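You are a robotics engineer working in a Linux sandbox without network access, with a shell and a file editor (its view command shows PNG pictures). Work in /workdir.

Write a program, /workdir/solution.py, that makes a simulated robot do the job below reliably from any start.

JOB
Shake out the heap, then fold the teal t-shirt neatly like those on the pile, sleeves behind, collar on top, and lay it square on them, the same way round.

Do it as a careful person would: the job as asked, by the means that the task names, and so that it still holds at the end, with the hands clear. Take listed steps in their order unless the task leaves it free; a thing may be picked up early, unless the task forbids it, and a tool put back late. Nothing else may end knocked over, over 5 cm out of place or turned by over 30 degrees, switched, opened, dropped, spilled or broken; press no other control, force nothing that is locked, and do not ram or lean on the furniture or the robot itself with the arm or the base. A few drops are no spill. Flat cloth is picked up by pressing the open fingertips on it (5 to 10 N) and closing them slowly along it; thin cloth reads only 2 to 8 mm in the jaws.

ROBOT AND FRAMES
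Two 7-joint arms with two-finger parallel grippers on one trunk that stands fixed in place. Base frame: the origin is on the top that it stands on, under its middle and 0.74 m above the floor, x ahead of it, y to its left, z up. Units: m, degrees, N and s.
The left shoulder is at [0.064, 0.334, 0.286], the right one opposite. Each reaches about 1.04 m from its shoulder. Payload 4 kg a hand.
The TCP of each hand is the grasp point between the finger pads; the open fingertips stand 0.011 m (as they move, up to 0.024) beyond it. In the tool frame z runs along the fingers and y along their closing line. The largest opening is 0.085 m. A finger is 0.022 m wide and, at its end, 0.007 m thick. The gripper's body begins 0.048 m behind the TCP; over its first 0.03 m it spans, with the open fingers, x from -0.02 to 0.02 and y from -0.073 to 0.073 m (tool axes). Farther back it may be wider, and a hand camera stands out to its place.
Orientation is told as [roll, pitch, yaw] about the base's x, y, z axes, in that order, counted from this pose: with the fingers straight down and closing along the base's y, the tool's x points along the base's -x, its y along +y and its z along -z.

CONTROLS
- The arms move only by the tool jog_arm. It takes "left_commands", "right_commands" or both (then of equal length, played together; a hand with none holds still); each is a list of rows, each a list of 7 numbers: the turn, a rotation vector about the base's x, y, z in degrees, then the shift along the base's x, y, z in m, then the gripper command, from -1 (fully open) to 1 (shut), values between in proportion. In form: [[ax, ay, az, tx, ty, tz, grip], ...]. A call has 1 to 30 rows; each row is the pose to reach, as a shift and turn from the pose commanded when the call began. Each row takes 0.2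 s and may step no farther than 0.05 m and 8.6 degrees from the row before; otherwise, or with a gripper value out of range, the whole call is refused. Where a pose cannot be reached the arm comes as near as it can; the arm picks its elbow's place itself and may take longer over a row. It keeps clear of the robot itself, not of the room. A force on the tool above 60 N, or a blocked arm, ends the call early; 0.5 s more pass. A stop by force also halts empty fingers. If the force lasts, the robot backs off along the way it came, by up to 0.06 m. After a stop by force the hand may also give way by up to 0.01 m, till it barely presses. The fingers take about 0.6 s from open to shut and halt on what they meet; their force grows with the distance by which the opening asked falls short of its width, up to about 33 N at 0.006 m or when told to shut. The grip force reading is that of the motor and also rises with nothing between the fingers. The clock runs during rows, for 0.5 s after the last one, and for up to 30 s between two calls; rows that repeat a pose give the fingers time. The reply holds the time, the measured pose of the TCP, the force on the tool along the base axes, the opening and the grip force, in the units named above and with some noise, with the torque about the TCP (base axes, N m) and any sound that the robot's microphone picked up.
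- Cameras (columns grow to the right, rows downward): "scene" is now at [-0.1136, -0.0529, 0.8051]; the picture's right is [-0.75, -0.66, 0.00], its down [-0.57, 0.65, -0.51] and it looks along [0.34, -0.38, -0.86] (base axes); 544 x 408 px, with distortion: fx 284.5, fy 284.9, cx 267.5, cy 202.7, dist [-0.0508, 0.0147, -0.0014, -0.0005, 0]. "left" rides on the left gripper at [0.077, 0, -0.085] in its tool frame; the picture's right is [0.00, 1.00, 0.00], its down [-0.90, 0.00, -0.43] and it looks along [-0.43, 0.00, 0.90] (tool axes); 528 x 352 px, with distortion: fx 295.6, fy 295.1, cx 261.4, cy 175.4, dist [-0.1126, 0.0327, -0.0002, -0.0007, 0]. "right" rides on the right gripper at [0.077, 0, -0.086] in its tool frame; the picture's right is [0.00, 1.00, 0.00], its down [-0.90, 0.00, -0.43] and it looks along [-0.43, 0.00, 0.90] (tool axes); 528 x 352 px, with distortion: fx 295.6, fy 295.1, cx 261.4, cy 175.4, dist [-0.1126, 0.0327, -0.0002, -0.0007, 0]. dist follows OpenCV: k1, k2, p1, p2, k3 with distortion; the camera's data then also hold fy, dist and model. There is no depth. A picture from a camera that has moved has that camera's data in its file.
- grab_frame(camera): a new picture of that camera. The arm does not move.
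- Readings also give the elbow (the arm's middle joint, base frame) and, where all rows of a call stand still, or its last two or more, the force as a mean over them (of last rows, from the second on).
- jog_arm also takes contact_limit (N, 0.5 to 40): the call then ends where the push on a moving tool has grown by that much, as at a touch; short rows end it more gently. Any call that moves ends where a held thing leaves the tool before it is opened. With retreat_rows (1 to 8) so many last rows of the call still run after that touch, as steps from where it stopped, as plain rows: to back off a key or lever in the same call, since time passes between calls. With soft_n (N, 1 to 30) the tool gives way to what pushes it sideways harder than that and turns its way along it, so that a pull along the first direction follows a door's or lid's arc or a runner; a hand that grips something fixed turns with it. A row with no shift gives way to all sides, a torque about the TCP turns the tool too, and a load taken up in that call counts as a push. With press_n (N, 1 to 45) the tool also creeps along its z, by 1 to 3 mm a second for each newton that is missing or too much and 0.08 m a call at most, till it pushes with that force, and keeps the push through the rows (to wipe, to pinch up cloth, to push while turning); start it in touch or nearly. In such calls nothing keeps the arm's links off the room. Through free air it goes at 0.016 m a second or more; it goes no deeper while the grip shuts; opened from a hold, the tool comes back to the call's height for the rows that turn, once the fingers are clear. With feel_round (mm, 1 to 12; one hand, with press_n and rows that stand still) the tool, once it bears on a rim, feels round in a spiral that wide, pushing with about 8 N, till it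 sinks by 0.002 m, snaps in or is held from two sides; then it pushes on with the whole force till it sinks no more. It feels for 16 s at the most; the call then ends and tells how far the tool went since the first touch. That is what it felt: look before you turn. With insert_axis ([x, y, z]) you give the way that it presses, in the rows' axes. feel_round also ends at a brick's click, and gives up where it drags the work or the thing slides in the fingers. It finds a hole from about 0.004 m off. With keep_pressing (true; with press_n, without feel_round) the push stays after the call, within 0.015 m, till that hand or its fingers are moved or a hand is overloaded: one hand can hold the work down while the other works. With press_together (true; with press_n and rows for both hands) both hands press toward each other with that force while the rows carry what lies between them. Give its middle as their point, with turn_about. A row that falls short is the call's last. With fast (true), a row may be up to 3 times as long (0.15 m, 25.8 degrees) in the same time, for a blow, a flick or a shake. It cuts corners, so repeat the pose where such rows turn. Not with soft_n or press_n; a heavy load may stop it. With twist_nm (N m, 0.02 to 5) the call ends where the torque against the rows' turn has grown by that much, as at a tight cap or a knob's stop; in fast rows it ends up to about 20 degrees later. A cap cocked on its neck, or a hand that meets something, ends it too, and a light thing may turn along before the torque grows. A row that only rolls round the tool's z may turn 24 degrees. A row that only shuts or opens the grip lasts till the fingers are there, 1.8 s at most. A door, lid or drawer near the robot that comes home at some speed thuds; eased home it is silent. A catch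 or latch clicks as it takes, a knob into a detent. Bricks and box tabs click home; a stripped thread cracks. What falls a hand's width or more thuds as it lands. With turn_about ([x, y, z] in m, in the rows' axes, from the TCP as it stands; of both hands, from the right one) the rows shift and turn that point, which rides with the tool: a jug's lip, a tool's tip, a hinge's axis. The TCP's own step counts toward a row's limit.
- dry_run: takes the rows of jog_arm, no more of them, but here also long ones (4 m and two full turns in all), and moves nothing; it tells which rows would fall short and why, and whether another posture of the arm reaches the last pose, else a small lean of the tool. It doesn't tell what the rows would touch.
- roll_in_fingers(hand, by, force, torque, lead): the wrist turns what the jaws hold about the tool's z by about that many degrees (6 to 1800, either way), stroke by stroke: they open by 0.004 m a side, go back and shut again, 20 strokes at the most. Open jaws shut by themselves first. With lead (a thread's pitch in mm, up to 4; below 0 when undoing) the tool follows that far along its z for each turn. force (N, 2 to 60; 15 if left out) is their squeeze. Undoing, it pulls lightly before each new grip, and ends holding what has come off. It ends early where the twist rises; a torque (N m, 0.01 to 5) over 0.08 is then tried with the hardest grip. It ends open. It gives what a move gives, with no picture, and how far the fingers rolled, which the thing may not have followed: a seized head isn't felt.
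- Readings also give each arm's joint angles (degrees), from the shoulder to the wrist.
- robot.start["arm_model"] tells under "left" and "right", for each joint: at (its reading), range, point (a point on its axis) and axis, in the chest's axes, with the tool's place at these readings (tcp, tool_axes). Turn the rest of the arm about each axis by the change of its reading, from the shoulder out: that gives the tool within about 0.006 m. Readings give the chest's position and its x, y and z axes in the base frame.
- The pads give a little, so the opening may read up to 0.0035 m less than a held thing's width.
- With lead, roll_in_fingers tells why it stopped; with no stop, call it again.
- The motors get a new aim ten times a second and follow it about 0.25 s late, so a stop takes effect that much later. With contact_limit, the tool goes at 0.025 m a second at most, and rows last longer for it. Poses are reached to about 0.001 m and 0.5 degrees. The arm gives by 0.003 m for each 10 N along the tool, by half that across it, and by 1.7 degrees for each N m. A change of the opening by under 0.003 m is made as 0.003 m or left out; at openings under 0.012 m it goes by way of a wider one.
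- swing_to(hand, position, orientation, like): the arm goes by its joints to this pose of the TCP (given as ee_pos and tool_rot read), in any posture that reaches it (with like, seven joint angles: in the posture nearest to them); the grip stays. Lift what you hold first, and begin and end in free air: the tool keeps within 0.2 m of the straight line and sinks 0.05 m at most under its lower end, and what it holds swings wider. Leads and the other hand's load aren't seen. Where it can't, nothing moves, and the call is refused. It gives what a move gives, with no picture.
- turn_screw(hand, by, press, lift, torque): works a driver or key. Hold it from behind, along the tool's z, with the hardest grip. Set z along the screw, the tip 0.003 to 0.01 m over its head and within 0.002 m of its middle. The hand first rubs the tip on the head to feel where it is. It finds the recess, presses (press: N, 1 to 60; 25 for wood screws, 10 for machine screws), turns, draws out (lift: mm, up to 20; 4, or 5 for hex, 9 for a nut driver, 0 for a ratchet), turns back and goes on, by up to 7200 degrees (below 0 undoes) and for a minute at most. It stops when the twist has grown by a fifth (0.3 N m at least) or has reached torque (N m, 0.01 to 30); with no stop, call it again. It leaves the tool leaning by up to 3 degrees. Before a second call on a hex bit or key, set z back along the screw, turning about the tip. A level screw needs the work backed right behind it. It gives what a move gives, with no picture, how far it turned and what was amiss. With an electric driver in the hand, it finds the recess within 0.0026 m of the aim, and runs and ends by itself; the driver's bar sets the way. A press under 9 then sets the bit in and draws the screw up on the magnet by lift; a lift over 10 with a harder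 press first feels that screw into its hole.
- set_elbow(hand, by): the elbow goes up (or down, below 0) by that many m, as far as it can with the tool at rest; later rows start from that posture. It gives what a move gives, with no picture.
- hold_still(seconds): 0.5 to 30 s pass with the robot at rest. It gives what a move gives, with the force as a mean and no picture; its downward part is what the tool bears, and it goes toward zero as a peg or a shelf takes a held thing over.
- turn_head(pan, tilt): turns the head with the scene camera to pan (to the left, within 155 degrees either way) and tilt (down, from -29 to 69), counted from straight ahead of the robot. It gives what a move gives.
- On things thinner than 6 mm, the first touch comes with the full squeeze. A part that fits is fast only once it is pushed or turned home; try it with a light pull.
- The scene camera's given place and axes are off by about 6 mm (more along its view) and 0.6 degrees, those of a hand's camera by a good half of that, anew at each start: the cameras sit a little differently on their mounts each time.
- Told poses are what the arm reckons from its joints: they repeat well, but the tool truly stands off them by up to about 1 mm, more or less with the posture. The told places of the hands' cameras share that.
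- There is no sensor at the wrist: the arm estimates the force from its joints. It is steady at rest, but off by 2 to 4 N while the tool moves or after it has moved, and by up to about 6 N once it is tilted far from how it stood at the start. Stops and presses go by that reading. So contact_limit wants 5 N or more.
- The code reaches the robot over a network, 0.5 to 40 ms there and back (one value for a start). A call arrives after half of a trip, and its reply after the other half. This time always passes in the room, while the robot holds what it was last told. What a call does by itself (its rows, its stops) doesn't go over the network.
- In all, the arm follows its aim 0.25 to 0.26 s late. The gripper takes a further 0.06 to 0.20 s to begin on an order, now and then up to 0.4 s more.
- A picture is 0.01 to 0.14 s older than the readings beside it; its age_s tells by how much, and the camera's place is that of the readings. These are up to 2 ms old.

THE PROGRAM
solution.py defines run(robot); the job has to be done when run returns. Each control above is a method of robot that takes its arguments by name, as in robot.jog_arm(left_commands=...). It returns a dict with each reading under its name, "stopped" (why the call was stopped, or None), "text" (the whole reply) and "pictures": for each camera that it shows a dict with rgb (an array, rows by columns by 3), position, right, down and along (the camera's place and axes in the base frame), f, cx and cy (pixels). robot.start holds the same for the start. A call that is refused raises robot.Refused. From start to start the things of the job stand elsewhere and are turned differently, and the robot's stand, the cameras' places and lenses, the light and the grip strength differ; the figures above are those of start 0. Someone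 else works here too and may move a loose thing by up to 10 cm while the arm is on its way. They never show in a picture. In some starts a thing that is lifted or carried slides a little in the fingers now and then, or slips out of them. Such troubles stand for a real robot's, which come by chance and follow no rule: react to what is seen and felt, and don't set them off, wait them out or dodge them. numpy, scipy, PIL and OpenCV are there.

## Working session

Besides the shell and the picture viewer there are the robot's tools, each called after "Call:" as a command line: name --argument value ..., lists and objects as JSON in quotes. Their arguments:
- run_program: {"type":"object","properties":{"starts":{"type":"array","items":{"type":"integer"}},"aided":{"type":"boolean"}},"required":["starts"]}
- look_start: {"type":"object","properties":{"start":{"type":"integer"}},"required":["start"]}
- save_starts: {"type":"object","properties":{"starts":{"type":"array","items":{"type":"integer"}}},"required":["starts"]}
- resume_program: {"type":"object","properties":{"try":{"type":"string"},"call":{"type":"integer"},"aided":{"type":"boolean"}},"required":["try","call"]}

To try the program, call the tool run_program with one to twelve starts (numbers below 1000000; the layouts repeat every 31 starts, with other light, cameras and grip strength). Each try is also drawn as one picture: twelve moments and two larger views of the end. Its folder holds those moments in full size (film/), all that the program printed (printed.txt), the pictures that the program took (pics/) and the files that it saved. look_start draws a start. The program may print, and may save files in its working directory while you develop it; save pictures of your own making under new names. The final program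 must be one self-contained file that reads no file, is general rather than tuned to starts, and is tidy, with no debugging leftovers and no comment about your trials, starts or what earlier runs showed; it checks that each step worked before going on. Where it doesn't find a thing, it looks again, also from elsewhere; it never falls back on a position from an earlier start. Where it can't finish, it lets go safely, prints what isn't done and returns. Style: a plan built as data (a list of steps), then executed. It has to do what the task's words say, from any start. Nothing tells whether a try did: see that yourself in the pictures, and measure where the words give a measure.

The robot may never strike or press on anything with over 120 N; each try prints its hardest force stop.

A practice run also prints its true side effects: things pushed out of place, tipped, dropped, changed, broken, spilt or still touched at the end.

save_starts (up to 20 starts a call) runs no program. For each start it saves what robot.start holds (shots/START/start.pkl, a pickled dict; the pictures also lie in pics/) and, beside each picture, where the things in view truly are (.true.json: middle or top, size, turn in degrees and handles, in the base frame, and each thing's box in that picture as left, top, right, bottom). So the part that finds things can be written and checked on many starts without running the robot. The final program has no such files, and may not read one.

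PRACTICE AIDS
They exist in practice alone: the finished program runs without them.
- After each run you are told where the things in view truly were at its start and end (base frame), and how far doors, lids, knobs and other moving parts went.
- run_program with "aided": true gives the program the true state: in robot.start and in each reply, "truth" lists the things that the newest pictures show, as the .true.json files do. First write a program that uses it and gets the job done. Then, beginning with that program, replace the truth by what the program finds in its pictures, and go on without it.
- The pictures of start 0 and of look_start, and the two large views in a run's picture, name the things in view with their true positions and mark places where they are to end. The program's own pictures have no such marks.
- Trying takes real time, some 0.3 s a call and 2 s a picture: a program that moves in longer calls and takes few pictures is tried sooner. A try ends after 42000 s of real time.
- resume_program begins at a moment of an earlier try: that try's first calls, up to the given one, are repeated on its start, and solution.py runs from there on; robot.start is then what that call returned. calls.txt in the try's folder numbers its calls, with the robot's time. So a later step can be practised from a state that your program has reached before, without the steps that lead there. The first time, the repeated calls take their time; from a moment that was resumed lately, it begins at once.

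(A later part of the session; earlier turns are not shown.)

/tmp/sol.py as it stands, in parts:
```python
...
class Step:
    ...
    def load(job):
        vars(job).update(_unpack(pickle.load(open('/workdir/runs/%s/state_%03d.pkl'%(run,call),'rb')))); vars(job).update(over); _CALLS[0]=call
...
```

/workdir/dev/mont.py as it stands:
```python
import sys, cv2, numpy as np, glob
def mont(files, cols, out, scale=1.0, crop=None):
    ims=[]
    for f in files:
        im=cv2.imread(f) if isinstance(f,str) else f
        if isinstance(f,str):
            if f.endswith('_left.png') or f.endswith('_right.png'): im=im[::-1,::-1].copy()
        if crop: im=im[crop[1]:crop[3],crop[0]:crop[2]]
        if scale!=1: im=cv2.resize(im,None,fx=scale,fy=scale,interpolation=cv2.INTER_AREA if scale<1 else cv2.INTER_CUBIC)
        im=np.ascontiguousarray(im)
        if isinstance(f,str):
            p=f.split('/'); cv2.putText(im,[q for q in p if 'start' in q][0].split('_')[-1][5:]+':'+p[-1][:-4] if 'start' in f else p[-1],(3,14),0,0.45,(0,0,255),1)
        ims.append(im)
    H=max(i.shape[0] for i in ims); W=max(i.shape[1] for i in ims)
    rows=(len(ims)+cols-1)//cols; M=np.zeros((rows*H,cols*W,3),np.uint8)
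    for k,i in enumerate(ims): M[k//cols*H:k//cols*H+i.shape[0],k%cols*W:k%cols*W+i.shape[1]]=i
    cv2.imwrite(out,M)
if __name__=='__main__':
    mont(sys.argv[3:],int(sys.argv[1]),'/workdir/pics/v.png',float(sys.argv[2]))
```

```bash
cd /workdir/src; cat d_vision.py z_dev.py v11.py build.sh
```

```text
# ---------------------------------------------------------------- seeing

CLOTH_HEIGHT = 0.008        # of a lying edge, as seen from above


def behind_fingers(x, y):
    """Which rays of a hand camera may end on its open fingers."""
    return ((y > 0.10 + 0.6 * np.maximum(np.abs(x) - 0.49, 0))
            & (np.abs(x) > 0.28 + 0.45 * np.maximum(y - 0.28, 0)))


class Picture:
    """A camera's picture, and which of its pixels aren't covered by the robot."""

    def __init__(self, data, balls, radii, on_hand):
        self.data, self.position = data, np.array(data['position'])
        self.axes = np.array([data['right'], data['down'], data['along']]).T
        self.rgb = np.ascontiguousarray(data['rgb']).astype(np.float32)
        height, width = self.rgb.shape[:2]
        self.clear = np.zeros((height, width), np.float32)
        self.clear[2:-2, 2:-2] = 1
        depths = (balls - self.position) @ self.axes[:, 2]
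        for pixel, depth, radius in zip(self.pixels(balls), depths, radii):
            if depth > 0.15 and pixel[0] > -9999:
                size = data['f'] * radius / depth
                cv2.circle(self.clear, (int(pixel[0]), int(pixel[1])), int(1.15 * size), 0, -1)
        if on_hand:
            rows, columns = np.indices((height, width))
            self.clear[behind_fingers((columns - data['cx']) / data['f'],
                                      (rows - data['cy']) / data['f'])] = 0

    def pixels(self, points):
        data, local = self.data, (points - self.position) @ self.axes
        x, y = np.moveaxis(local[..., :2] / np.maximum(local[..., 2:], 1e-3), -1, 0)
        k1, k2, p1, p2, k3 = data.get('dist', np.zeros(5))
        r = x * x + y * y
        grown = 1 + r * (k1 + r * (k2 + r * k3))
        u = data['f'] * (x * grown + 2 * p1 * x * y + p2 * (r + 2 * x * x)) + data['cx']
        v = data.get('fy', data['f']) * (y * grown + p1 * (r + 2 * y * y) + 2 * p2 * x * y) + data['cy']
        return np.where((r < 2.2)[..., None], np.stack([u, v], -1), -9999).astype(np.float32)


class TopView:
    """A picture redrawn from above on a level plane, in a frame's rows (s) and columns (t)."""

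    def __init__(self, picture, frame, height=CLOTH_HEIGHT, half=0.42, cell=0.002):
        self.picture, self.frame, self.height, self.cell = picture, frame, height, cell
        self.ticks = np.arange(-half, half, cell)
        self.xy = frame.at(self.ticks[:, None], self.ticks[None, :])
        pixels = picture.pixels(lifted(self.xy, height))
        self.rgb = cv2.remap(picture.rgb, pixels, None, cv2.INTER_LINEAR)
        self.clear = cv2.remap(picture.clear, pixels, None, cv2.INTER_NEAREST) > 0
        self.inside = cv2.remap(np.ones_like(picture.clear), pixels, None, cv2.INTER_LINEAR) > 0.99
        red, green, blue = np.moveaxis(np.log(cv2.GaussianBlur(self.rgb, (0, 0), 0.8) + 6), -1, 0)
        self.green_over_red, self.green_over_blue = green - red, green - blue

    def morph(self, mask, operation, radius):
        size = 2 * max(1, round(radius / self.cell)) + 1
        disc = cv2.getStructuringElement(cv2.MORPH_ELLIPSE, (size, size))
        return cv2.morphologyEx(mask.astype(np.uint8), operation, disc) > 0

    @cached_property
    def teal(self):
        """Cells of the shirts' colour, cut halfway between that and what lies around it."""
        cool = (self.green_over_red > 0.3) & (np.abs(self.green_over_blue) < 0.4) & self.inside
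        core = self.morph(cool, cv2.MORPH_ERODE, 0.012)
        if not core.any():
            return core
        depth, hue = np.median(self.green_over_red[core]), np.median(self.green_over_blue[core])
        near = np.abs(self.green_over_blue - hue) < 0.3
        teal = (self.green_over_red > max(0.4 * depth, 0.2)) & near & self.inside
        return self.morph(teal, cv2.MORPH_OPEN, 0.004)

    @cached_property
    def cloth(self):
        """Teal cells, the print's blue, purple, red and green ones, and all that they enclose."""
        over_red, over_blue = self.green_over_red, self.green_over_blue
        vivid = ((over_blue < -0.3) | (over_red < -0.45) & (over_blue < 0.2)
                 | (over_red > 0.6) & (over_blue > 0.25))
        vivid = self.morph(vivid & self.clear, cv2.MORPH_OPEN, 0.004)
        vivid &= self.morph(self.teal, cv2.MORPH_DILATE, 0.025)
        return ndimage.binary_fill_holes(self.morph(self.teal | vivid, cv2.MORPH_CLOSE, 0.004))

    @cached_property
    def printed(self):
        return self.morph(self.cloth & ~self.teal & self.clear, cv2.MORPH_OPEN, 0.008)

    @cached_property
    def lower_print(self):
        """The print's blue, purple and red dots, which nothing on the table looks like."""
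        return self.morph(self.printed & (self.green_over_blue < 0.2), cv2.MORPH_OPEN, 0.006)

    def pieces(self, mask, least=0.002):
        """The connected parts of a mask that have some area, largest first."""
        labels, _ = ndimage.label(mask)
        areas = np.bincount(labels.ravel())[1:] * self.cell ** 2
        return [labels == i + 1 for i in np.argsort(-areas) if areas[i] > least]

    def garments(self):
        """The cloth, parted into the things that it makes up even if they touch; largest first."""
        cores, count = ndimage.label(self.morph(self.cloth, cv2.MORPH_ERODE, 0.04))
        joined_up, _ = ndimage.label(self.cloth)
        nearest = cores[tuple(ndimage.distance_transform_edt(
            cores == 0, return_distances=False, return_indices=True))]
        parts = [(nearest == i) & np.isin(joined_up, joined_up[cores == i])
                 for i in range(1, count + 1)]
        return sorted(parts, key=lambda part: -part.sum())

    def area(self, mask):
        return mask.sum() * self.cell ** 2

    def places_at(self, height):
        """Where the rays through the cells meet another level."""
        eye = self.picture.position
        return eye[:2] + (self.xy - eye[:2]) * (eye[2] - height) / (eye[2] - self.height)

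    def covered_by(self, box, margin):
        """The cells that a box stands on or hides."""
        return np.any([box.outside(self.places_at(z)) < margin
                       for z in (self.height, box.top / 2, box.top)], 0)

    def locate(self, earlier):
        """Where an earlier view's frame would have to lie for its print to fall on this one's."""
        cells = earlier.morph(earlier.printed, cv2.MORPH_DILATE, 0.008)[::2, ::2]
        s, t = earlier.frame.of(earlier.xy[::2, ::2][cells])
        now = np.dstack([self.green_over_red, self.green_over_blue])
        then = np.dstack([earlier.green_over_red, earlier.green_over_blue])[::2, ::2][cells]
        now, then = now - np.median(now[self.teal], 0), then - np.median(
            np.dstack([earlier.green_over_red, earlier.green_over_blue])[earlier.teal], 0)
        best, ticks = earlier.frame, np.arange(-6, 7)
        for shift, turn in ((0.012, 6.0), (0.002, 1.0)):
            origins = best.at(shift * ticks[:, None], shift * ticks[None, :]).reshape(-1, 1, 2)
            angles = best.angle + turn * ticks
            misfit = np.array([
                np.minimum(norm(self.sample(now, Frame(origins, angle).at(s, t)) - then), 0.8).mean(-1)
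                for angle in angles])
            i, j = np.unravel_index(misfit.argmin(), misfit.shape)
            best = Frame(origins[j, 0], angles[i])
        return best, misfit.min()

    def outline(self, mask):
        """The edge of a mask's largest part, anticlockwise, about a cell from point to point."""
        contours, _ = cv2.findContours(mask.astype(np.uint8), cv2.RETR_EXTERNAL, cv2.CHAIN_APPROX_NONE)
        columns, rows = max(contours, key=cv2.contourArea)[:, 0].T
        points = ndimage.gaussian_filter1d(self.xy[rows, columns], 1.2, axis=0, mode='wrap')
        x, y = points.T
        return points if (x * np.roll(y, -1) - y * np.roll(x, -1)).sum() > 0 else points[::-1]

    def sample(self, mask, xy):
        index = np.round((np.stack(self.frame.of(xy)) - self.ticks[0]) / self.cell).astype(int)
        return mask[tuple(np.clip(index, 0, len(self.ticks) - 1))]


@dataclass
class Corner:
    point: np.ndarray
    inward: np.ndarray


def corners(outline, reach=11):
    """The outward corners of an outline."""
    before, after = (unit(np.roll(outline, shift, 0) - outline) for shift in (reach, -reach))
    angle = (bearing(before) - bearing(after)) % 360
    sharp = (angle == ndimage.minimum_filter1d(angle, 2 * reach, mode='wrap')) & (angle < 150)
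    return [Corner(outline[i], unit(before[i] + after[i])) for i in np.flatnonzero(sharp)]


def fit_box(outline, angle, swing=10):
    """The rectangle round an outline, turned from the given angle till the sides run along it."""
    def crookedness(way):
        s, t = Frame(np.zeros(2), way).of(outline)
        total = 0.0
        for along, across in ((s, t), (t, s)):
            middle = np.abs(across - (across.max() + across.min()) / 2) < 0.38 * np.ptp(across)
            high = along > (along.max() + along.min()) / 2
            total += sum(((side - side.mean()) ** 2).sum()
                         for side in (along[middle & ~high], along[middle & high]) if len(side))
        return total
    frame = Frame(np.zeros(2), min(angle + np.arange(-swing, swing + 0.1, 0.5), key=crookedness))
    low, high = np.percentile(frame.of(outline), (0.5, 99.5), axis=1)
    return Box(frame.at(*(low + high) / 2), frame.angle, *(high - low))


def table_edges(picture, angle):
    """The rectangle at this angle whose edges best part the wooden top from the floor."""
    view = TopView(picture, Frame(np.zeros(2), angle), 0.0, half=1.1, cell=0.005)
    red_less, blue_less = view.green_over_red, view.green_over_blue
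    yellow = blue_less + 1.5 * red_less
    teal = view.morph((red_less > 0.45) & view.inside, cv2.MORPH_OPEN, 0.01)
    ring = (view.morph(teal, cv2.MORPH_DILATE, 0.05) & ~view.morph(teal, cv2.MORPH_DILATE, 0.015)
            & view.inside)
    wood = np.percentile(blue_less[ring], 80)
    wooden = (blue_less > wood - 0.22) & (red_less < 0.12) & view.inside
    beyond = view.inside & (red_less < 0.15)
    steps = {}
    for axis, sign in itertools.product((0, 1), (-1, 1)):
        def moved(image, cells):
            return np.roll(image, sign * cells, axis)
        step = (moved(yellow, 2) + moved(yellow, 3) - moved(yellow, -2) - moved(yellow, -3)) / 2
        step = np.clip(step, -0.12, 0.12) * (
            moved(wooden, 2) & moved(wooden, 3) & moved(beyond, -2) & moved(beyond, -3)
            & (moved(blue_less, -2) > wood / 3))
        steps[axis, sign] = step.T if axis else step
    cells, middle = np.argwhere(teal), len(view.ticks) // 2
    cells = cells[np.abs(cells - np.median(cells, 0)).max(1) < 72]
    inner_low = np.minimum(np.percentile(cells, 3, axis=0), middle - 12).astype(int)
    inner_high = np.maximum(np.percentile(cells, 97, axis=0) - 4, middle + 12).astype(int)
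    low, high, support = np.maximum(inner_low - 32, 0), inner_high + 16, np.zeros((2, 2))
    for axis in (0, 1) * 3:
        down, up = (steps[axis, sign][:, low[1 - axis]:high[1 - axis]].sum(1) for sign in (-1, 1))
        low[axis] = 5 + np.argmax(down[5:inner_low[axis]])
        high[axis] = inner_high[axis] + np.argmax(up[inner_high[axis]:-5])
        support[:, axis] = down[low[axis]], up[high[axis]]
    ends = view.ticks[np.array([low, high])]
    unseen = support.argmin()           # the far end of the table is out of sight
    ends.flat[unseen] = -0.27 if unseen < 2 else 0.27
    return (support.sum() - support.min(),
            Box(view.frame.at(*ends.mean(0)), angle, *(ends[1] - ends[0])))


def find_table(picture):
    def best(angles):
        return max((table_edges(picture, angle) for angle in angles), key=lambda pair: pair[0])[1]
    return best(best(np.arange(-44, 46, 2.0)).angle + np.arange(-1.5, 1.6, 0.5))


def farthest(values, places, place):
    """The most of an outline's positive values at a place across it; NaN where it has a gap."""
    near = (np.abs(places - place) < 0.004) & (values > 0.03)
    return values[near].max() if near.any() else np.nan

# ================================================================ DEV
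import time, traceback
_LOG=open('log.txt','w',buffering=1); _T0=time.time(); _JOB=[None]; _N=[0]; _STEP=['']; _CALLS=[0]; _RESUME=[None]
def _r(x):
    if isinstance(x,np.ndarray): return np.round(x,3).tolist()
    if isinstance(x,(float,np.floating)): return round(float(x),3)
    return x
def log(*a):
    t=_JOB[0].rig.state['time_s'] if _JOB[0] else 0
    print('%6.1f %5.0f'%(t,time.time()-_T0),*[_r(x) for x in a],file=_LOG)
def _hands(rig):
    return ' '.join('%s w%.4f g%.0f z%.3f F%s'%(h[0],rig.state[h+'_width'],rig.state[h+'_gripper_force'],rig.state[h+'_ee_pos'][2],rig.state[h+'_contact_force']) for h in HANDS)
_call=Rig.call
def _call2(self,name,**a):
    try: out=_call(self,name,**a)
    except Trouble as e: log('   REFUSED',name,a.get('hand'),_r(np.array(a.get('position',0))),str(e)[:260]); raise
    _CALLS[0]+=1
    if out.get('stopped'): log('   STOP',name,out['stopped'][:120])
    for l in out.get('text','').split('\n'):
        if name!='set_elbow' and 'out of reach' in l or 'sound' in l or 'heard' in l or 'short' in l: log('   NOTE',l[:200])
    if name=='set_elbow' or name=='swing_to' and self.elbow_drift(a['hand'])>0.03: log('  ',name,a['hand'],self.elbow_drift(a['hand']),self.state[a['hand']+'_joint angles'])
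    if name=='jog_arm':
        for h in HANDS:
            e=norm(Arm(h,self.pose(h)).elbow-self.state[h+'_elbow'])
            if e>0.13 and h+'_commands' in a: log('   elbow off',h,e,'twist',round(float(Arm(h,self.pose(h)).twist)),self.state[h+'_joint angles'])
    if name=='grab_frame' and self.state.get(a['camera']+'_ee_pos',[0,0,1])[2]>0.22:
        for t in out.get('truth') or []:
            if t['name']=='teal t-shirt': log('   truth own',t['own_corners'],'neck',t['neck'],'top',t['top_z'],'open',t['lies_open'],*(['corners',t['corners']] if _STEP[0] in ('size','check','return') else []))
    return out
Rig.call=_call2
def _after(cls,name,f):
    g=getattr(cls,name)
    def w(self,*a,**k):
        out=g(self,*a,**k); f(self,out,*a,**k); return out
    setattr(cls,name,w)
_after(Rig,'work_fingers',lambda s,o,h,g,**k:len(g)>1 and log('   regrip',_hands(s)))
_after(Rig,'pinch',lambda s,o,*a,**k:log('   pinched',_hands(s)))
_after(Job,'stretch',lambda s,o,*a:log('   taut',o[4],_hands(s.rig)))
_after(Job,'measure_pile',lambda s,o,*a:log('   pile',s.pile.origin,s.pile.angle,s.pile.length,s.pile.width,s.pile.top))
_fb=fit_box
def fit_box(*a):
    f=_fb(*a); log('   box',f.origin,f.angle,f.length,f.width,'sticks',f.outside(a[0]).max()); return f
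_after(Job,'front_is_up',lambda s,o,*a:log('   front up',o))
_after(Rig,'feel_height',lambda s,o,*a:log('   felt',o))
_app=Rig.approach
def _app2(self,route):
    log('   route %.1f'%route.cost,*['%s at %s yaw %.0f lean %.0f/%.0f'%(h[0],_r(p[1,:2]),p[1,3],norm(p[1,4:]),norm(p[:,4:]).max()) for h,p in route.poses.items()])
    if _JOB[0] is not None and getattr(_JOB[0],'_view',None) is not None:
        v,name=_JOB[0]._view; im=cv2.imread(name)
        if im is not None:
            for h,p in route.poses.items():
                def px(xy): return tuple(int(round((v.ticks[-1]-c)/v.cell)) for c in v.frame.of(xy)[::-1])
                d=0.022*heading(p[1,3]+90); cv2.line(im,px(p[1,:2]-d),px(p[1,:2]+d),(0,0,255) if h=='left' else (255,0,255),1)
                cv2.circle(im,px(p[1,:2]),2,(0,0,255),-1)
            cv2.imwrite(name,im)
    return _app(self,route)
Rig.approach=_app2
def _saved(job,out,*a,**k):
    v=out[0]; _N[0]+=1; name='v%02d_%s.png'%(_N[0],_STEP[0].replace(' ',''))
    im=v.rgb[...,::-1].astype(np.uint8).copy(); im[~v.clear]//=2
    if job.pile is not None: im[(np.abs(job.pile.outside(v.xy))<0.001)&(np.indices(im.shape[:2]).sum(0)%6<2)]=(0,255,255)
    cv2.imwrite(name,im[::-1,::-1]); job._view=(v,name); log('   look',name,out[1],'eye',v.picture.position)
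_after(Job,'look',_saved)
def _widths(job,*a,**k):
    s,t=job.flat.of(job.outline)
    log('   outline s',s.min(),s.max(),' '.join('%.2f:%.0f/%.0f'%(st,-1000*job.out(-1,st),1000*job.out(1,st)) for st in (0.03,0.06,0.12,0.18,0.24,0.3,0.36,0.4)))
_after(Job,'fold_side',_widths); _after(Job,'centre',_widths); _after(Job,'trim',_widths)
_after(Job,'shift_under',lambda s,o,*a:log('   shift',a[0],o))
import pickle,dataclasses
def _pack(x):
    if dataclasses.is_dataclass(x): return ('DC',type(x).__name__,{k:_pack(v) for k,v in vars(x).items()})
    if isinstance(x,TopView): return ('TV',{k:v for k,v in x.picture.data.items()},x.picture.clear>0,_pack(x.frame),x.height,-x.ticks[0],x.cell)
    if isinstance(x,dict): return {k:_pack(v) for k,v in x.items()}
    if isinstance(x,list): return [_pack(v) for v in x]
    return x
def _unpack(x):
    if isinstance(x,tuple) and x and isinstance(x[0],str) and x[0]=='DC':
        c=globals()[x[1]]; names={f.name for f in dataclasses.fields(c)}; return c(**{k:_unpack(v) for k,v in x[2].items() if k in names})
    if isinstance(x,tuple) and x and isinstance(x[0],str) and x[0]=='TV':
        p=Picture(x[1],BODY_BALLS[:1,:3],[0],False); p.clear=x[2].astype(np.float32); return TopView(p,_unpack(x[3]),x[4],x[5],x[6])
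    if isinstance(x,dict): return {k:_unpack(v) for k,v in x.items()}
    if isinstance(x,list): return [_unpack(v) for v in x]
    return x
def _dump(job,name):
    pickle.dump(_pack({k:v for k,v in vars(job).items() if k not in ('rig','_view')}),open(name,'wb'))
def resume(run,call,step,**over):
    def load(job):
        vars(job).update(_unpack(pickle.load(open('/workdir/runs/%s/state_%03d.pkl'%(run,call),'rb')))); vars(job).update(over); _CALLS[0]=call
    _RESUME[0]=(load,step)
def _trace(rig,tag):
    out=rig.robot.grab_frame(camera='scene'); _CALLS[0]+=1; _N[0]+=1
    cv2.imwrite('s%02d_%s.png'%(_N[0],tag),np.array(out['pictures']['scene']['rgb'])[...,::-1])
    t=[t for t in out.get('truth') or [] if t['name']=='teal t-shirt']
    log('   trace',tag,*[(h[0],_r(rig.pose(h)[:3]),_r(rig.pose(h)[3:].round())) for h in HANDS],*[(k,t[0][k]) for k in ('centre','neck','corners') if t])
class _Over(Exception): pass
_CAP=[1e9]; _END=[None,False]
for _s in PLAN:
    def _mk(st):
        def act(job,*a):
            _JOB[0]=job
            if _RESUME[0]:
                if _RESUME[0][1]!=st.name: return None
                _RESUME[0][0](job); _RESUME[0]=None
            if job.rig.state['time_s']>_CAP[0] and st.name not in ('check','return','clear'): raise _Over()
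            if _END[0]==st.name and _END[1]: raise _Over()
            if st.name=='check': _END[1]=True
            _STEP[0]=st.name; log('STEP',st.name,'after call',_CALLS[0]); _dump(job,'state_%03d.pkl'%_CALLS[0])
            try: return getattr(job,name)(*a)
            except Trouble as e: log('TROUBLE',e,'->',e.then,_hands(job.rig)); raise
            except Exception: log(traceback.format_exc()); raise
        name=st.action.__name__; return act
    _s.action=_mk(_s)
_IDS=@IDS@
def which(robot):
    t=[t for t in robot.start.get('truth') or [] if 'folded' in t['name']]
    if not t: return -1
    return min(_IDS,key=lambda s:np.abs(np.array(_IDS[s])-t[0]['centre'][:2]).sum())
_run=run
def run(robot):
    if 'variant' in globals(): variant(which(robot))
    try: _run(robot)
    except _Over: log('TIME CAP')
    log('END')
def _aim(job,*a,**k):
    log('   lays',{k:(_r(v.frame.origin),_r(v.frame.angle),v.forward,v.on_pile,_r(v.cost)) for k,v in dict(job.flat_lays,shaken=job.shaken_lay).items() if v},'place',job.place.origin)
_after(Job,'find',_aim)
def _close(job,*a,**k):
    rig,pile=job.rig,job.pile
    if not hasattr(rig.robot,'dry_run'): return
    opts=[(float(Arm(h,p).strain(pile))+abs(w)/60+abs(l-30)/10,h,p) for h in HANDS for w in (0,30,-30,60,-60) for l in (30,15,0)
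          for p in [np.r_[pile.at(0.09)+(0.05+l/300)*heading(pile.angle+w),0.15+(30-l)/500,pile.angle+w,l*heading(pile.angle+w)]]]
    c,h,p=min(opts,key=lambda o:o[0])
    if rig.travel({h:p,other_hand(h):rig.rests(other_hand(h))[2]}):
        cv2.imwrite('close%02d.png'%_N[0],rig.picture(h).rgb[...,::-1].astype(np.uint8))
        q=p.copy(); q[2]+=0.1; rig.swing(h,q)
_cs=Job.check_stack; _FORCE=[0]
def _cs2(job):
    job.result=None
    try: _cs(job)
    finally:
        log('   RESULT',job.result)
        if _CLOSE[0]: _close(job)
    if _FORCE[0]: _FORCE[0]-=1; raise Trouble('forced','shake')
Job.check_stack=_cs2; _CLOSE=[True]
_N1=dict(sleeve_crease=-0.022,hem_crease=-0.013)
_N2=dict(sleeve_crease=-0.03,hem_crease=-0.005)
_N3=dict(sleeve_crease=-0.03,hem_crease=-0.015)
_DEEP=dict(fold_t=0.05,fold_inset=0.022,fold_gap=0.075,fold_end=0.016)
_O=dict(by_open_end=True,half_beyond=0.02)
_V={5:{},7:_N1,8:_N2,9:_N3,12:dict(_N1,**_DEEP),25:dict(_N2,fold_lean=-15),27:_DEEP,15:_N1,14:_N2,
    13:_O,17:_O,23:_O}
def variant(s):
    d=_V.get(s,{})
    for k,x in d.items(): setattr(Tune,k,x)
    log('variant',s,d)
Tune.neat=0.06; MOST_SETBACKS=3
def _chk(job):
    for i in range(2):
        try: _cs2(job)
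        except Trouble as e: log('   check says',e)
        if i==0 and job.result and 0.006<job.result[0]<0.06:
            try: job.square()
            except Trouble as e: log('   square',e); break
        else: break
    raise _Over()
Job.check_stack=_chk
def _stk(job):
    route=solve_either(carry_tracks(job.folded,job.pile,job.deeper),job.pile); job.grasp(route,False)
    job.rig.follow(route,2,-7); _trace(job.rig,'hang'); job.rig.follow(route,-7)
Job.stack=_stk
#!/bin/bash
# build.sh            -> clean solution.py ; build.sh dev [variant.py] -> with logging
cd /workdir/src
cat a_head.py b_arm.py c_robot.py d_vision.py e_routes.py f_steps.py g_plan.py > /tmp/sol.py
if [ "$1" = dev ]; then
python3 - "$2" <<'P'
import sys
ids=open('/workdir/dev/piles.py').read().split('\n')[0][4:]
open('/tmp/sol.py','a').write(open('z_dev.py').read().replace('@IDS@',ids)+(open(sys.argv[1]).read() if sys.argv[1] else ''))
P
fi
cp /tmp/sol.py ../solution.py; python3 -m py_compile ../solution.py && wc -l ../solution.py; rm -rf ../__pycache__
```

```bash
cd /workdir; python3 dev/mont.py 4 0.9 $(for s in 222 224 226 229 232 242 244 230; do ls runs/023_start$s/close*.png | head -1; done); cat runs/023_start242/printed.txt | head -30; cat runs/023_start242/log.txt | cut -c1-220 | tail -70
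```

```text
 150.0  1152 STEP measure after call 46
 165.4  1163    truth own [[0.224, -0.116, 0.017], [0.125, 0.177, 0.011], [0.407, 0.357, 0.001], [0.521, -0.059, 0.015]] neck [0.572, 0.174, 0.002] top 0.033 open 0.96
 165.4  1163    look v05_measure.png right eye [0.273, -0.018, 0.561]
 165.4  1163    outline s -0.0 0.437 0.03:-127/119 0.06:-191/175 0.12:-211/216 0.18:-145/206 0.24:-150/162 0.30:-156/157 0.36:-163/153 0.40:-164/149
 165.4  1163 STEP left side after call 50
 165.4  1163    route 0.2 l at [0.535, -0.026] yaw 23 lean 0/35 r at [0.231, -0.088] yaw 23 lean 0/35
 173.4  1169    shift left 0.006
 174.2  1170    shift right 0.004
 178.1  1213    pinched l w0.0057 g8 z0.027 F[-1.9, 0.6, 10.5] r w0.0024 g25 z0.026 F[0.0, -0.6, 4.0]
 183.3  1300    elbow off left 0.165 twist 11 [-57.8, 32.2, -60.9, 125.3, -12.4, 26.6, -8.5]
 192.1  1309    truth own [[0.17, -0.017, 0.01], [0.125, 0.178, 0.011], [0.407, 0.357, 0.001], [0.407, 0.197, 0.029]] neck [0.569, 0.165, 0.002] top 0.037 open 0.68
 192.1  1309    look v06_leftside.png right eye [0.275, -0.004, 0.561]
 192.1  1309    outline s 0.003 0.444 0.03:-124/64 0.06:-190/65 0.12:-211/65 0.18:-146/66 0.24:-150/66 0.30:-156/71 0.36:-164/78 0.40:-164/80
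 192.1  1309 STEP right side after call 63
 192.1  1309    route 0.7 l at [0.391, 0.318] yaw 23 lean 0/29 r at [0.153, 0.162] yaw 23 lean 0/35
 199.5  1315    shift left 0.004
 200.3  1317    shift right 0.004
 203.9  1355    pinched l w0.0027 g10 z0.026 F[-0.6, -0.9, 9.0] r w0.0024 g25 z0.026 F[-1.1, 1.7, 7.9]
 209.0  1436    elbow off right 0.161 twist -28 [-2.4, 29.3, -64.5, 130.2, -7.2, 15.2, -24.9]
 220.8  1445    truth own [[0.17, -0.015, 0.01], [0.181, 0.037, 0.012], [0.506, 0.093, 0.032], [0.426, 0.15, 0.012]] neck [0.568, 0.165, 0.002] top 0.045 open 0.42
 220.8  1445    look v07_rightside.png left eye [0.352, 0.149, 0.562]
 220.8  1445    outline s -0.004 0.443 0.03:-58/65 0.06:-61/67 0.12:-63/74 0.18:-65/67 0.24:-67/69 0.30:-74/73 0.36:-81/78 0.40:-83/81
 220.8  1445 STEP trim after call 76
 220.8  1445    outline s 0.0 0.446 0.03:-60/62 0.06:-64/64 0.12:-65/73 0.18:-66/66 0.24:-67/69 0.30:-73/73 0.36:-80/78 0.40:-81/83
 220.8  1445    outline s 0.0 0.446 0.03:-60/62 0.06:-64/64 0.12:-65/73 0.18:-66/66 0.24:-67/69 0.30:-73/73 0.36:-80/78 0.40:-81/83
 220.8  1445 STEP half after call 76
 220.8  1445    outline s 0.0 0.445 0.03:-63/59 0.06:-66/62 0.12:-67/71 0.18:-67/65 0.24:-68/68 0.30:-73/73 0.36:-79/79 0.40:-80/84
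 220.8  1445    route 10.0 r at [0.564, 0.127] yaw -69 lean 12/22 l at [0.532, 0.22] yaw 111 lean 6/35
 238.5  1458    shift right 0.008
 239.3  1459    shift left 0.006
 243.1  1516    pinched l w0.0045 g24 z0.029 F[-2.1, 0.2, 9.1] r w0.0039 g26 z0.029 F[-4.4, 0.2, 6.6]
 249.4  1649 STEP fetch after call 85
 253.6  1652    truth own [[0.16, -0.011, 0.002], [0.167, 0.035, 0.008], [0.231, -0.016, 0.011], [0.222, 0.086, 0.023]] neck [0.126, -0.001, 0.016] top 0.042 open 0.25
 253.6  1653    look v08_fetch.png right eye [0.483, -0.23, 0.501]
 253.6  1653    box [0.482, -0.228] -87.807 0.216 0.182 sticks 0.0
 253.6  1653    pile [0.482, -0.228] -87.807 0.216 0.182 0.041
 253.6  1653 STEP size after call 88
 258.3  1656    truth own [[0.16, -0.011, 0.002], [0.167, 0.035, 0.008], [0.231, -0.016, 0.011], [0.222, 0.086, 0.023]] neck [0.126, -0.001, 0.016] top 0.042 open 0.25 corners [[0.135, -0.046, 0.007], [0.35, 0.043, 0.014
 258.3  1656    look v09_size.png left eye [0.247, 0.05, 0.443]
 258.3  1657    box [0.221, 0.048] -151.554 0.228 0.168 sticks 0.0
 258.3  1657 STEP stack after call 91
 258.3  1657    route 13.4 r at [0.333, 0.04] yaw -62 lean 30/35 l at [0.276, 0.146] yaw -62 lean 0/35
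 268.0  1663    swing_to right 0.054 [22.8, 28.4, -19.9, 104.8, -19.9, 45.3, -87.8]
 268.7  1664    shift right 0.02
 269.5  1665    shift left 0.004
 274.2  1752    pinched l w0.0075 g19 z0.034 F[-1.3, -0.2, 5.0] r w0.0084 g25 z0.030 F[-2.6, -0.2, 7.9]
 280.9  1914    trace hang ('l', [0.423, -0.345, 0.321], [2.0, -19.0, 29.0]) ('r', [0.551, -0.352, 0.321], [2.0, 8.0, -8.0]) ('centre', [0.479, -0.357, 0.222]) ('neck', [0.49, -0.383, 0.11]) ('corners', [[0.405, -0.399, 
 286.3  2024 STEP check after call 102
 294.7  2030    truth own [[0.52, -0.308, 0.043], [0.45, -0.29, 0.051], [0.522, -0.266, 0.05], [0.444, -0.21, 0.063]] neck [0.502, -0.323, 0.046] top 0.08 open 0.25 corners [[0.4, -0.318, 0.044], [0.557, -0.326, 0.056], 
 294.7  2030    look v11_check.png right eye [0.482, -0.228, 0.501]
 294.7  2030    RESULT (np.float64(0.011745014436755588), (np.float64(-0.011999999999999978), np.float64(0.00400000000000001)), np.float64(3.0), np.float32(0.096330106))
 300.6  2035    swing_to right 0.043 [-42.5, 42.5, -12.9, 84.4, -17.0, 72.1, -48.5]
 302.7  2037    swing_to right 0.036 [-41.9, 35.6, -12.5, 76.6, -17.9, 85.8, -53.2]
 302.7  2037    route 3.1 r at [0.636, -0.282] yaw 2 lean 14/14 l at [0.334, -0.294] yaw 2 lean 30/40
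 308.4  2040    swing_to left 0.036 [80.7, 36.6, 14.6, 99.4, 4.7, 5.5, -78.9]
 324.8  2073    truth own [[0.519, -0.306, 0.044], [0.449, -0.284, 0.051], [0.523, -0.264, 0.051], [0.448, -0.204, 0.063]] neck [0.501, -0.318, 0.043] top 0.08 open 0.26 corners [[0.398, -0.311, 0.045], [0.557, -0.324, 0
 324.8  2073    look v12_check.png right eye [0.482, -0.228, 0.501]
 324.8  2073    RESULT (np.float64(0.013809034948836077), (np.float64(-0.015769030654937777), np.float64(0.009592842356192887)), np.float64(2.0), np.float32(0.101948924))
 330.6  2077    swing_to right 0.044 [-42.4, 42.4, -13.0, 84.4, -16.9, 72.0, -48.6]
 332.8  2079    swing_to right 0.036 [-41.9, 35.4, -12.6, 76.8, -17.7, 85.6, -53.1]
 332.8  2079 Traceback (most recent call last):
  File "solution.py", line 1812, in act
    try: return getattr(job,name)(*a)
                ~~~~~~~~~~~~~~~~~^^^^
  File "solution.py", line 1869, in _chk
    raise _Over()
<run_path>._Over

 332.8  2079 TIME CAP
 332.8  2079 END
```

View /workdir/pics/v.png

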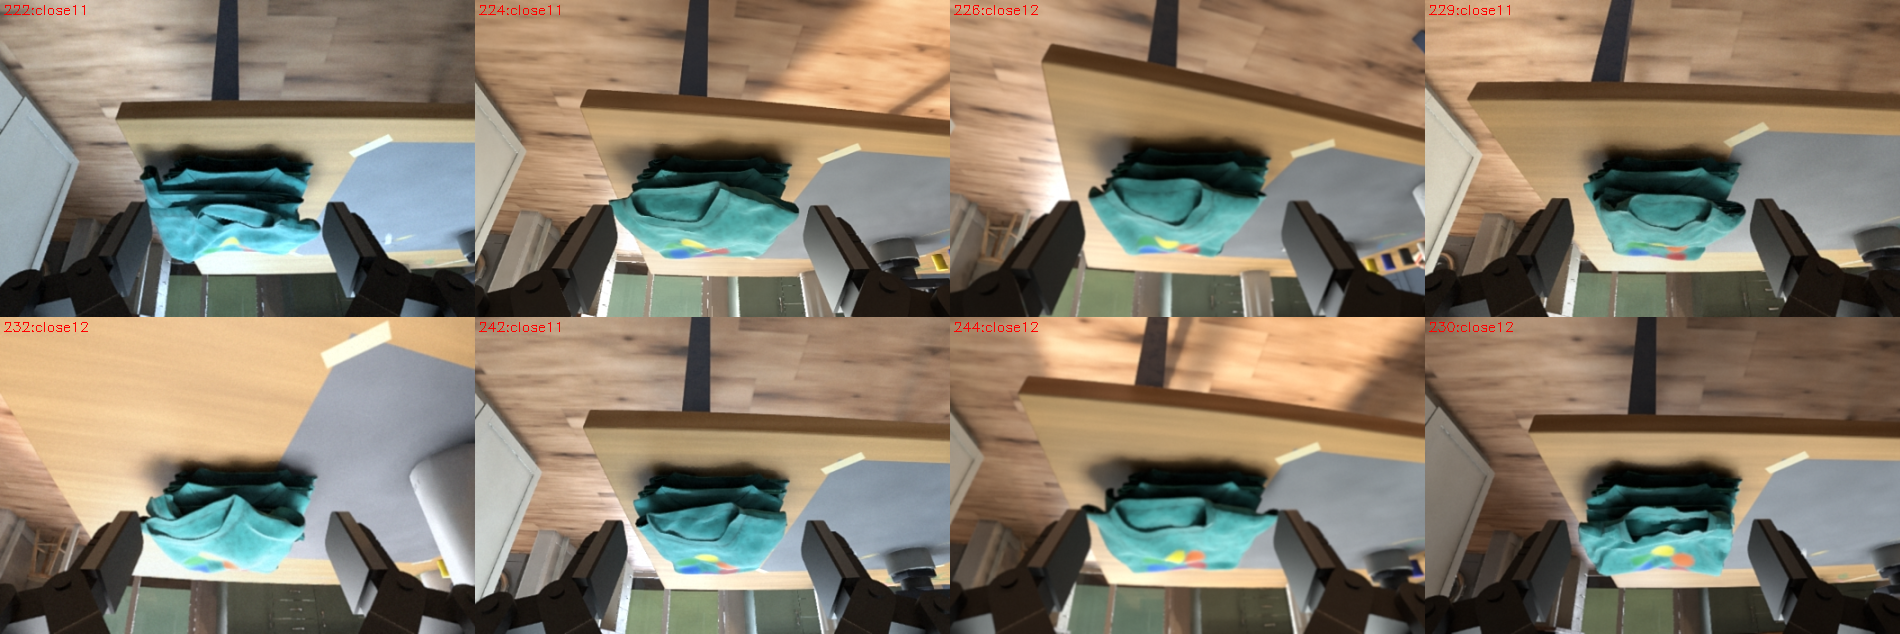

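```bash
cd /workdir; cat > /tmp/h.py <<'E'
import glob,cv2,numpy as np
ims=[]
for s in (222,224,226,229,232,242,244,230):
    f=glob.glob(f'/workdir/runs/023_start{s}/s*_hang.png')
    if not f: continue
    im=cv2.imread(f[0]); b,g,r=[im[...,i].astype(float) for i in range(3)]
    m=(g>1.5*r+5)&(b>1.3*r); m=cv2.morphologyEx(m.astype(np.uint8),cv2.MORPH_OPEN,np.ones((5,5)))
    ys,xs=np.nonzero(m); cx,cy=int(np.median(xs)),int(np.median(ys))
    im=cv2.copyMakeBorder(im,80,80,80,80,0)[cy:cy+160,cx:cx+160]
    im=cv2.resize(im,None,fx=3,fy=3,interpolation=cv2.INTER_CUBIC); cv2.putText(im,str(s),(2,14),0,0.5,(0,0,255),1); ims.append(im)
cv2.imwrite('/workdir/pics/v.png',np.vstack([np.hstack(ims[:4]),np.hstack(ims[4:8])]))
E
python3 /tmp/h.py; grep -h "trace hang" runs/023_start{222,224,226,229,232,242,244}/log.txt | cut -c1-420; python3 - <<'E'
import json,glob
f=glob.glob('/workdir/shots/5/pics/*scene*.true.json')[0]
for t in json.load(open(f)) if isinstance(json.load(open(f)),list) else json.load(open(f)).get('things',[]):
    if 'shirt' in t['name']: print(t)
E
```

```text
 286.3  2287    trace hang ('l', [0.647, -0.352, 0.307], [-15.0, -35.0, 35.0]) ('r', [0.525, -0.36, 0.306], [-1.0, -31.0, -17.0]) ('centre', [0.605, -0.365, 0.218]) ('neck', [0.626, -0.404, 0.129]) ('corners', [[0.718, -0.429, 0.204], [0.719, -0.368, 0.109], [0.501, -0.345, 0.267], [0.509, -0.402, 0.159]])
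 298.1  2375    trace hang ('l', [0.424, -0.359, 0.326], [5.0, -20.0, 28.0]) ('r', [0.551, -0.356, 0.327], [5.0, 1.0, -11.0]) ('centre', [0.49, -0.37, 0.222]) ('neck', [0.515, -0.407, 0.114]) ('corners', [[0.405, -0.437, 0.135], [0.592, -0.402, 0.131], [0.594, -0.35, 0.133], [0.392, -0.354, 0.304]])
 305.3  2325    trace hang ('l', [0.539, -0.314, 0.322], [-16.0, -9.0, 34.0]) ('r', [0.418, -0.352, 0.323], [14.0, -21.0, -5.0]) ('centre', [0.494, -0.348, 0.217]) ('neck', [0.534, -0.374, 0.12]) ('corners', [[0.437, -0.409, 0.126], [0.598, -0.389, 0.144], [0.566, -0.318, 0.302], [0.408, -0.35, 0.265]])
 290.9  2344    trace hang ('l', [0.572, -0.333, 0.299], [1.0, -18.0, 30.0]) ('r', [0.47, -0.347, 0.299], [-13.0, -24.0, -25.0]) ('centre', [0.528, -0.349, 0.214]) ('neck', [0.551, -0.388, 0.118]) ('corners', [[0.614, -0.404, 0.141], [0.605, -0.326, 0.281], [0.443, -0.326, 0.277], [0.457, -0.385, 0.13]])
 289.8  1951    trace hang ('l', [0.224, -0.454, 0.319], [-33.0, 2.0, 35.0]) ('r', [0.327, -0.53, 0.319], [-33.0, -6.0, -9.0]) ('centre', [0.267, -0.508, 0.221]) ('neck', [0.281, -0.551, 0.129]) ('corners', [[0.166, -0.53, 0.143], [0.321, -0.596, 0.137], [0.349, -0.527, 0.234], [0.22, -0.445, 0.309]])
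 280.9  1914    trace hang ('l', [0.423, -0.345, 0.321], [2.0, -19.0, 29.0]) ('r', [0.551, -0.352, 0.321], [2.0, 8.0, -8.0]) ('centre', [0.479, -0.357, 0.222]) ('neck', [0.49, -0.383, 0.11]) ('corners', [[0.405, -0.399, 0.142], [0.565, -0.369, 0.122], [0.564, -0.341, 0.257], [0.405, -0.341, 0.303]])
 300.8  2147    trace hang ('l', [0.606, -0.321, 0.316], [-7.0, -19.0, 46.0]) ('r', [0.507, -0.349, 0.316], [8.0, -13.0, -32.0]) ('centre', [0.576, -0.342, 0.227]) ('neck', [0.617, -0.369, 0.132]) ('corners', [[0.495, -0.404, 0.145], [0.71, -0.352, 0.169], [0.668, -0.312, 0.156], [0.467, -0.34, 0.29]])
{'name': 'teal t-shirt', 'centre': [0.587, 0.054, 0.031], 'corners': [[0.551, -0.05, 0.002], [0.677, 0.098, 0.005], [0.627, 0.159, 0.004], [0.474, -0.008, 0.011]], 'top_z': 0.109, 'own_corners': [[0.573, 0.13, 0.001], [0.589, 0.059, 0.002], [0.491, -0.006, 0.001], [0.657, 0.114, 0.001]], 'lies_open': 0.21, 'neck': [0.571, -0.033, 0.005], 'box': [232, 176, 283, 224]}
{'name': 'folded teal t-shirt', 'centre': [0.596, -0.239, 0.031], 'size': [0.189, 0.229, 0.021], 'yaw': 180.0, 'tilt': 0, 'foot_top_z': [0.021, 0.042], 'box': [302, 179, 360, 216]}
{'name': 'folded teal t-shirt', 'centre': [0.586, -0.238, 0.01], 'size': [0.189, 0.229, 0.021], 'yaw': 177.0, 'tilt': 0, 'foot_top_z': [-0.002, 0.022], 'box': [300, 186, 357, 222]}
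```

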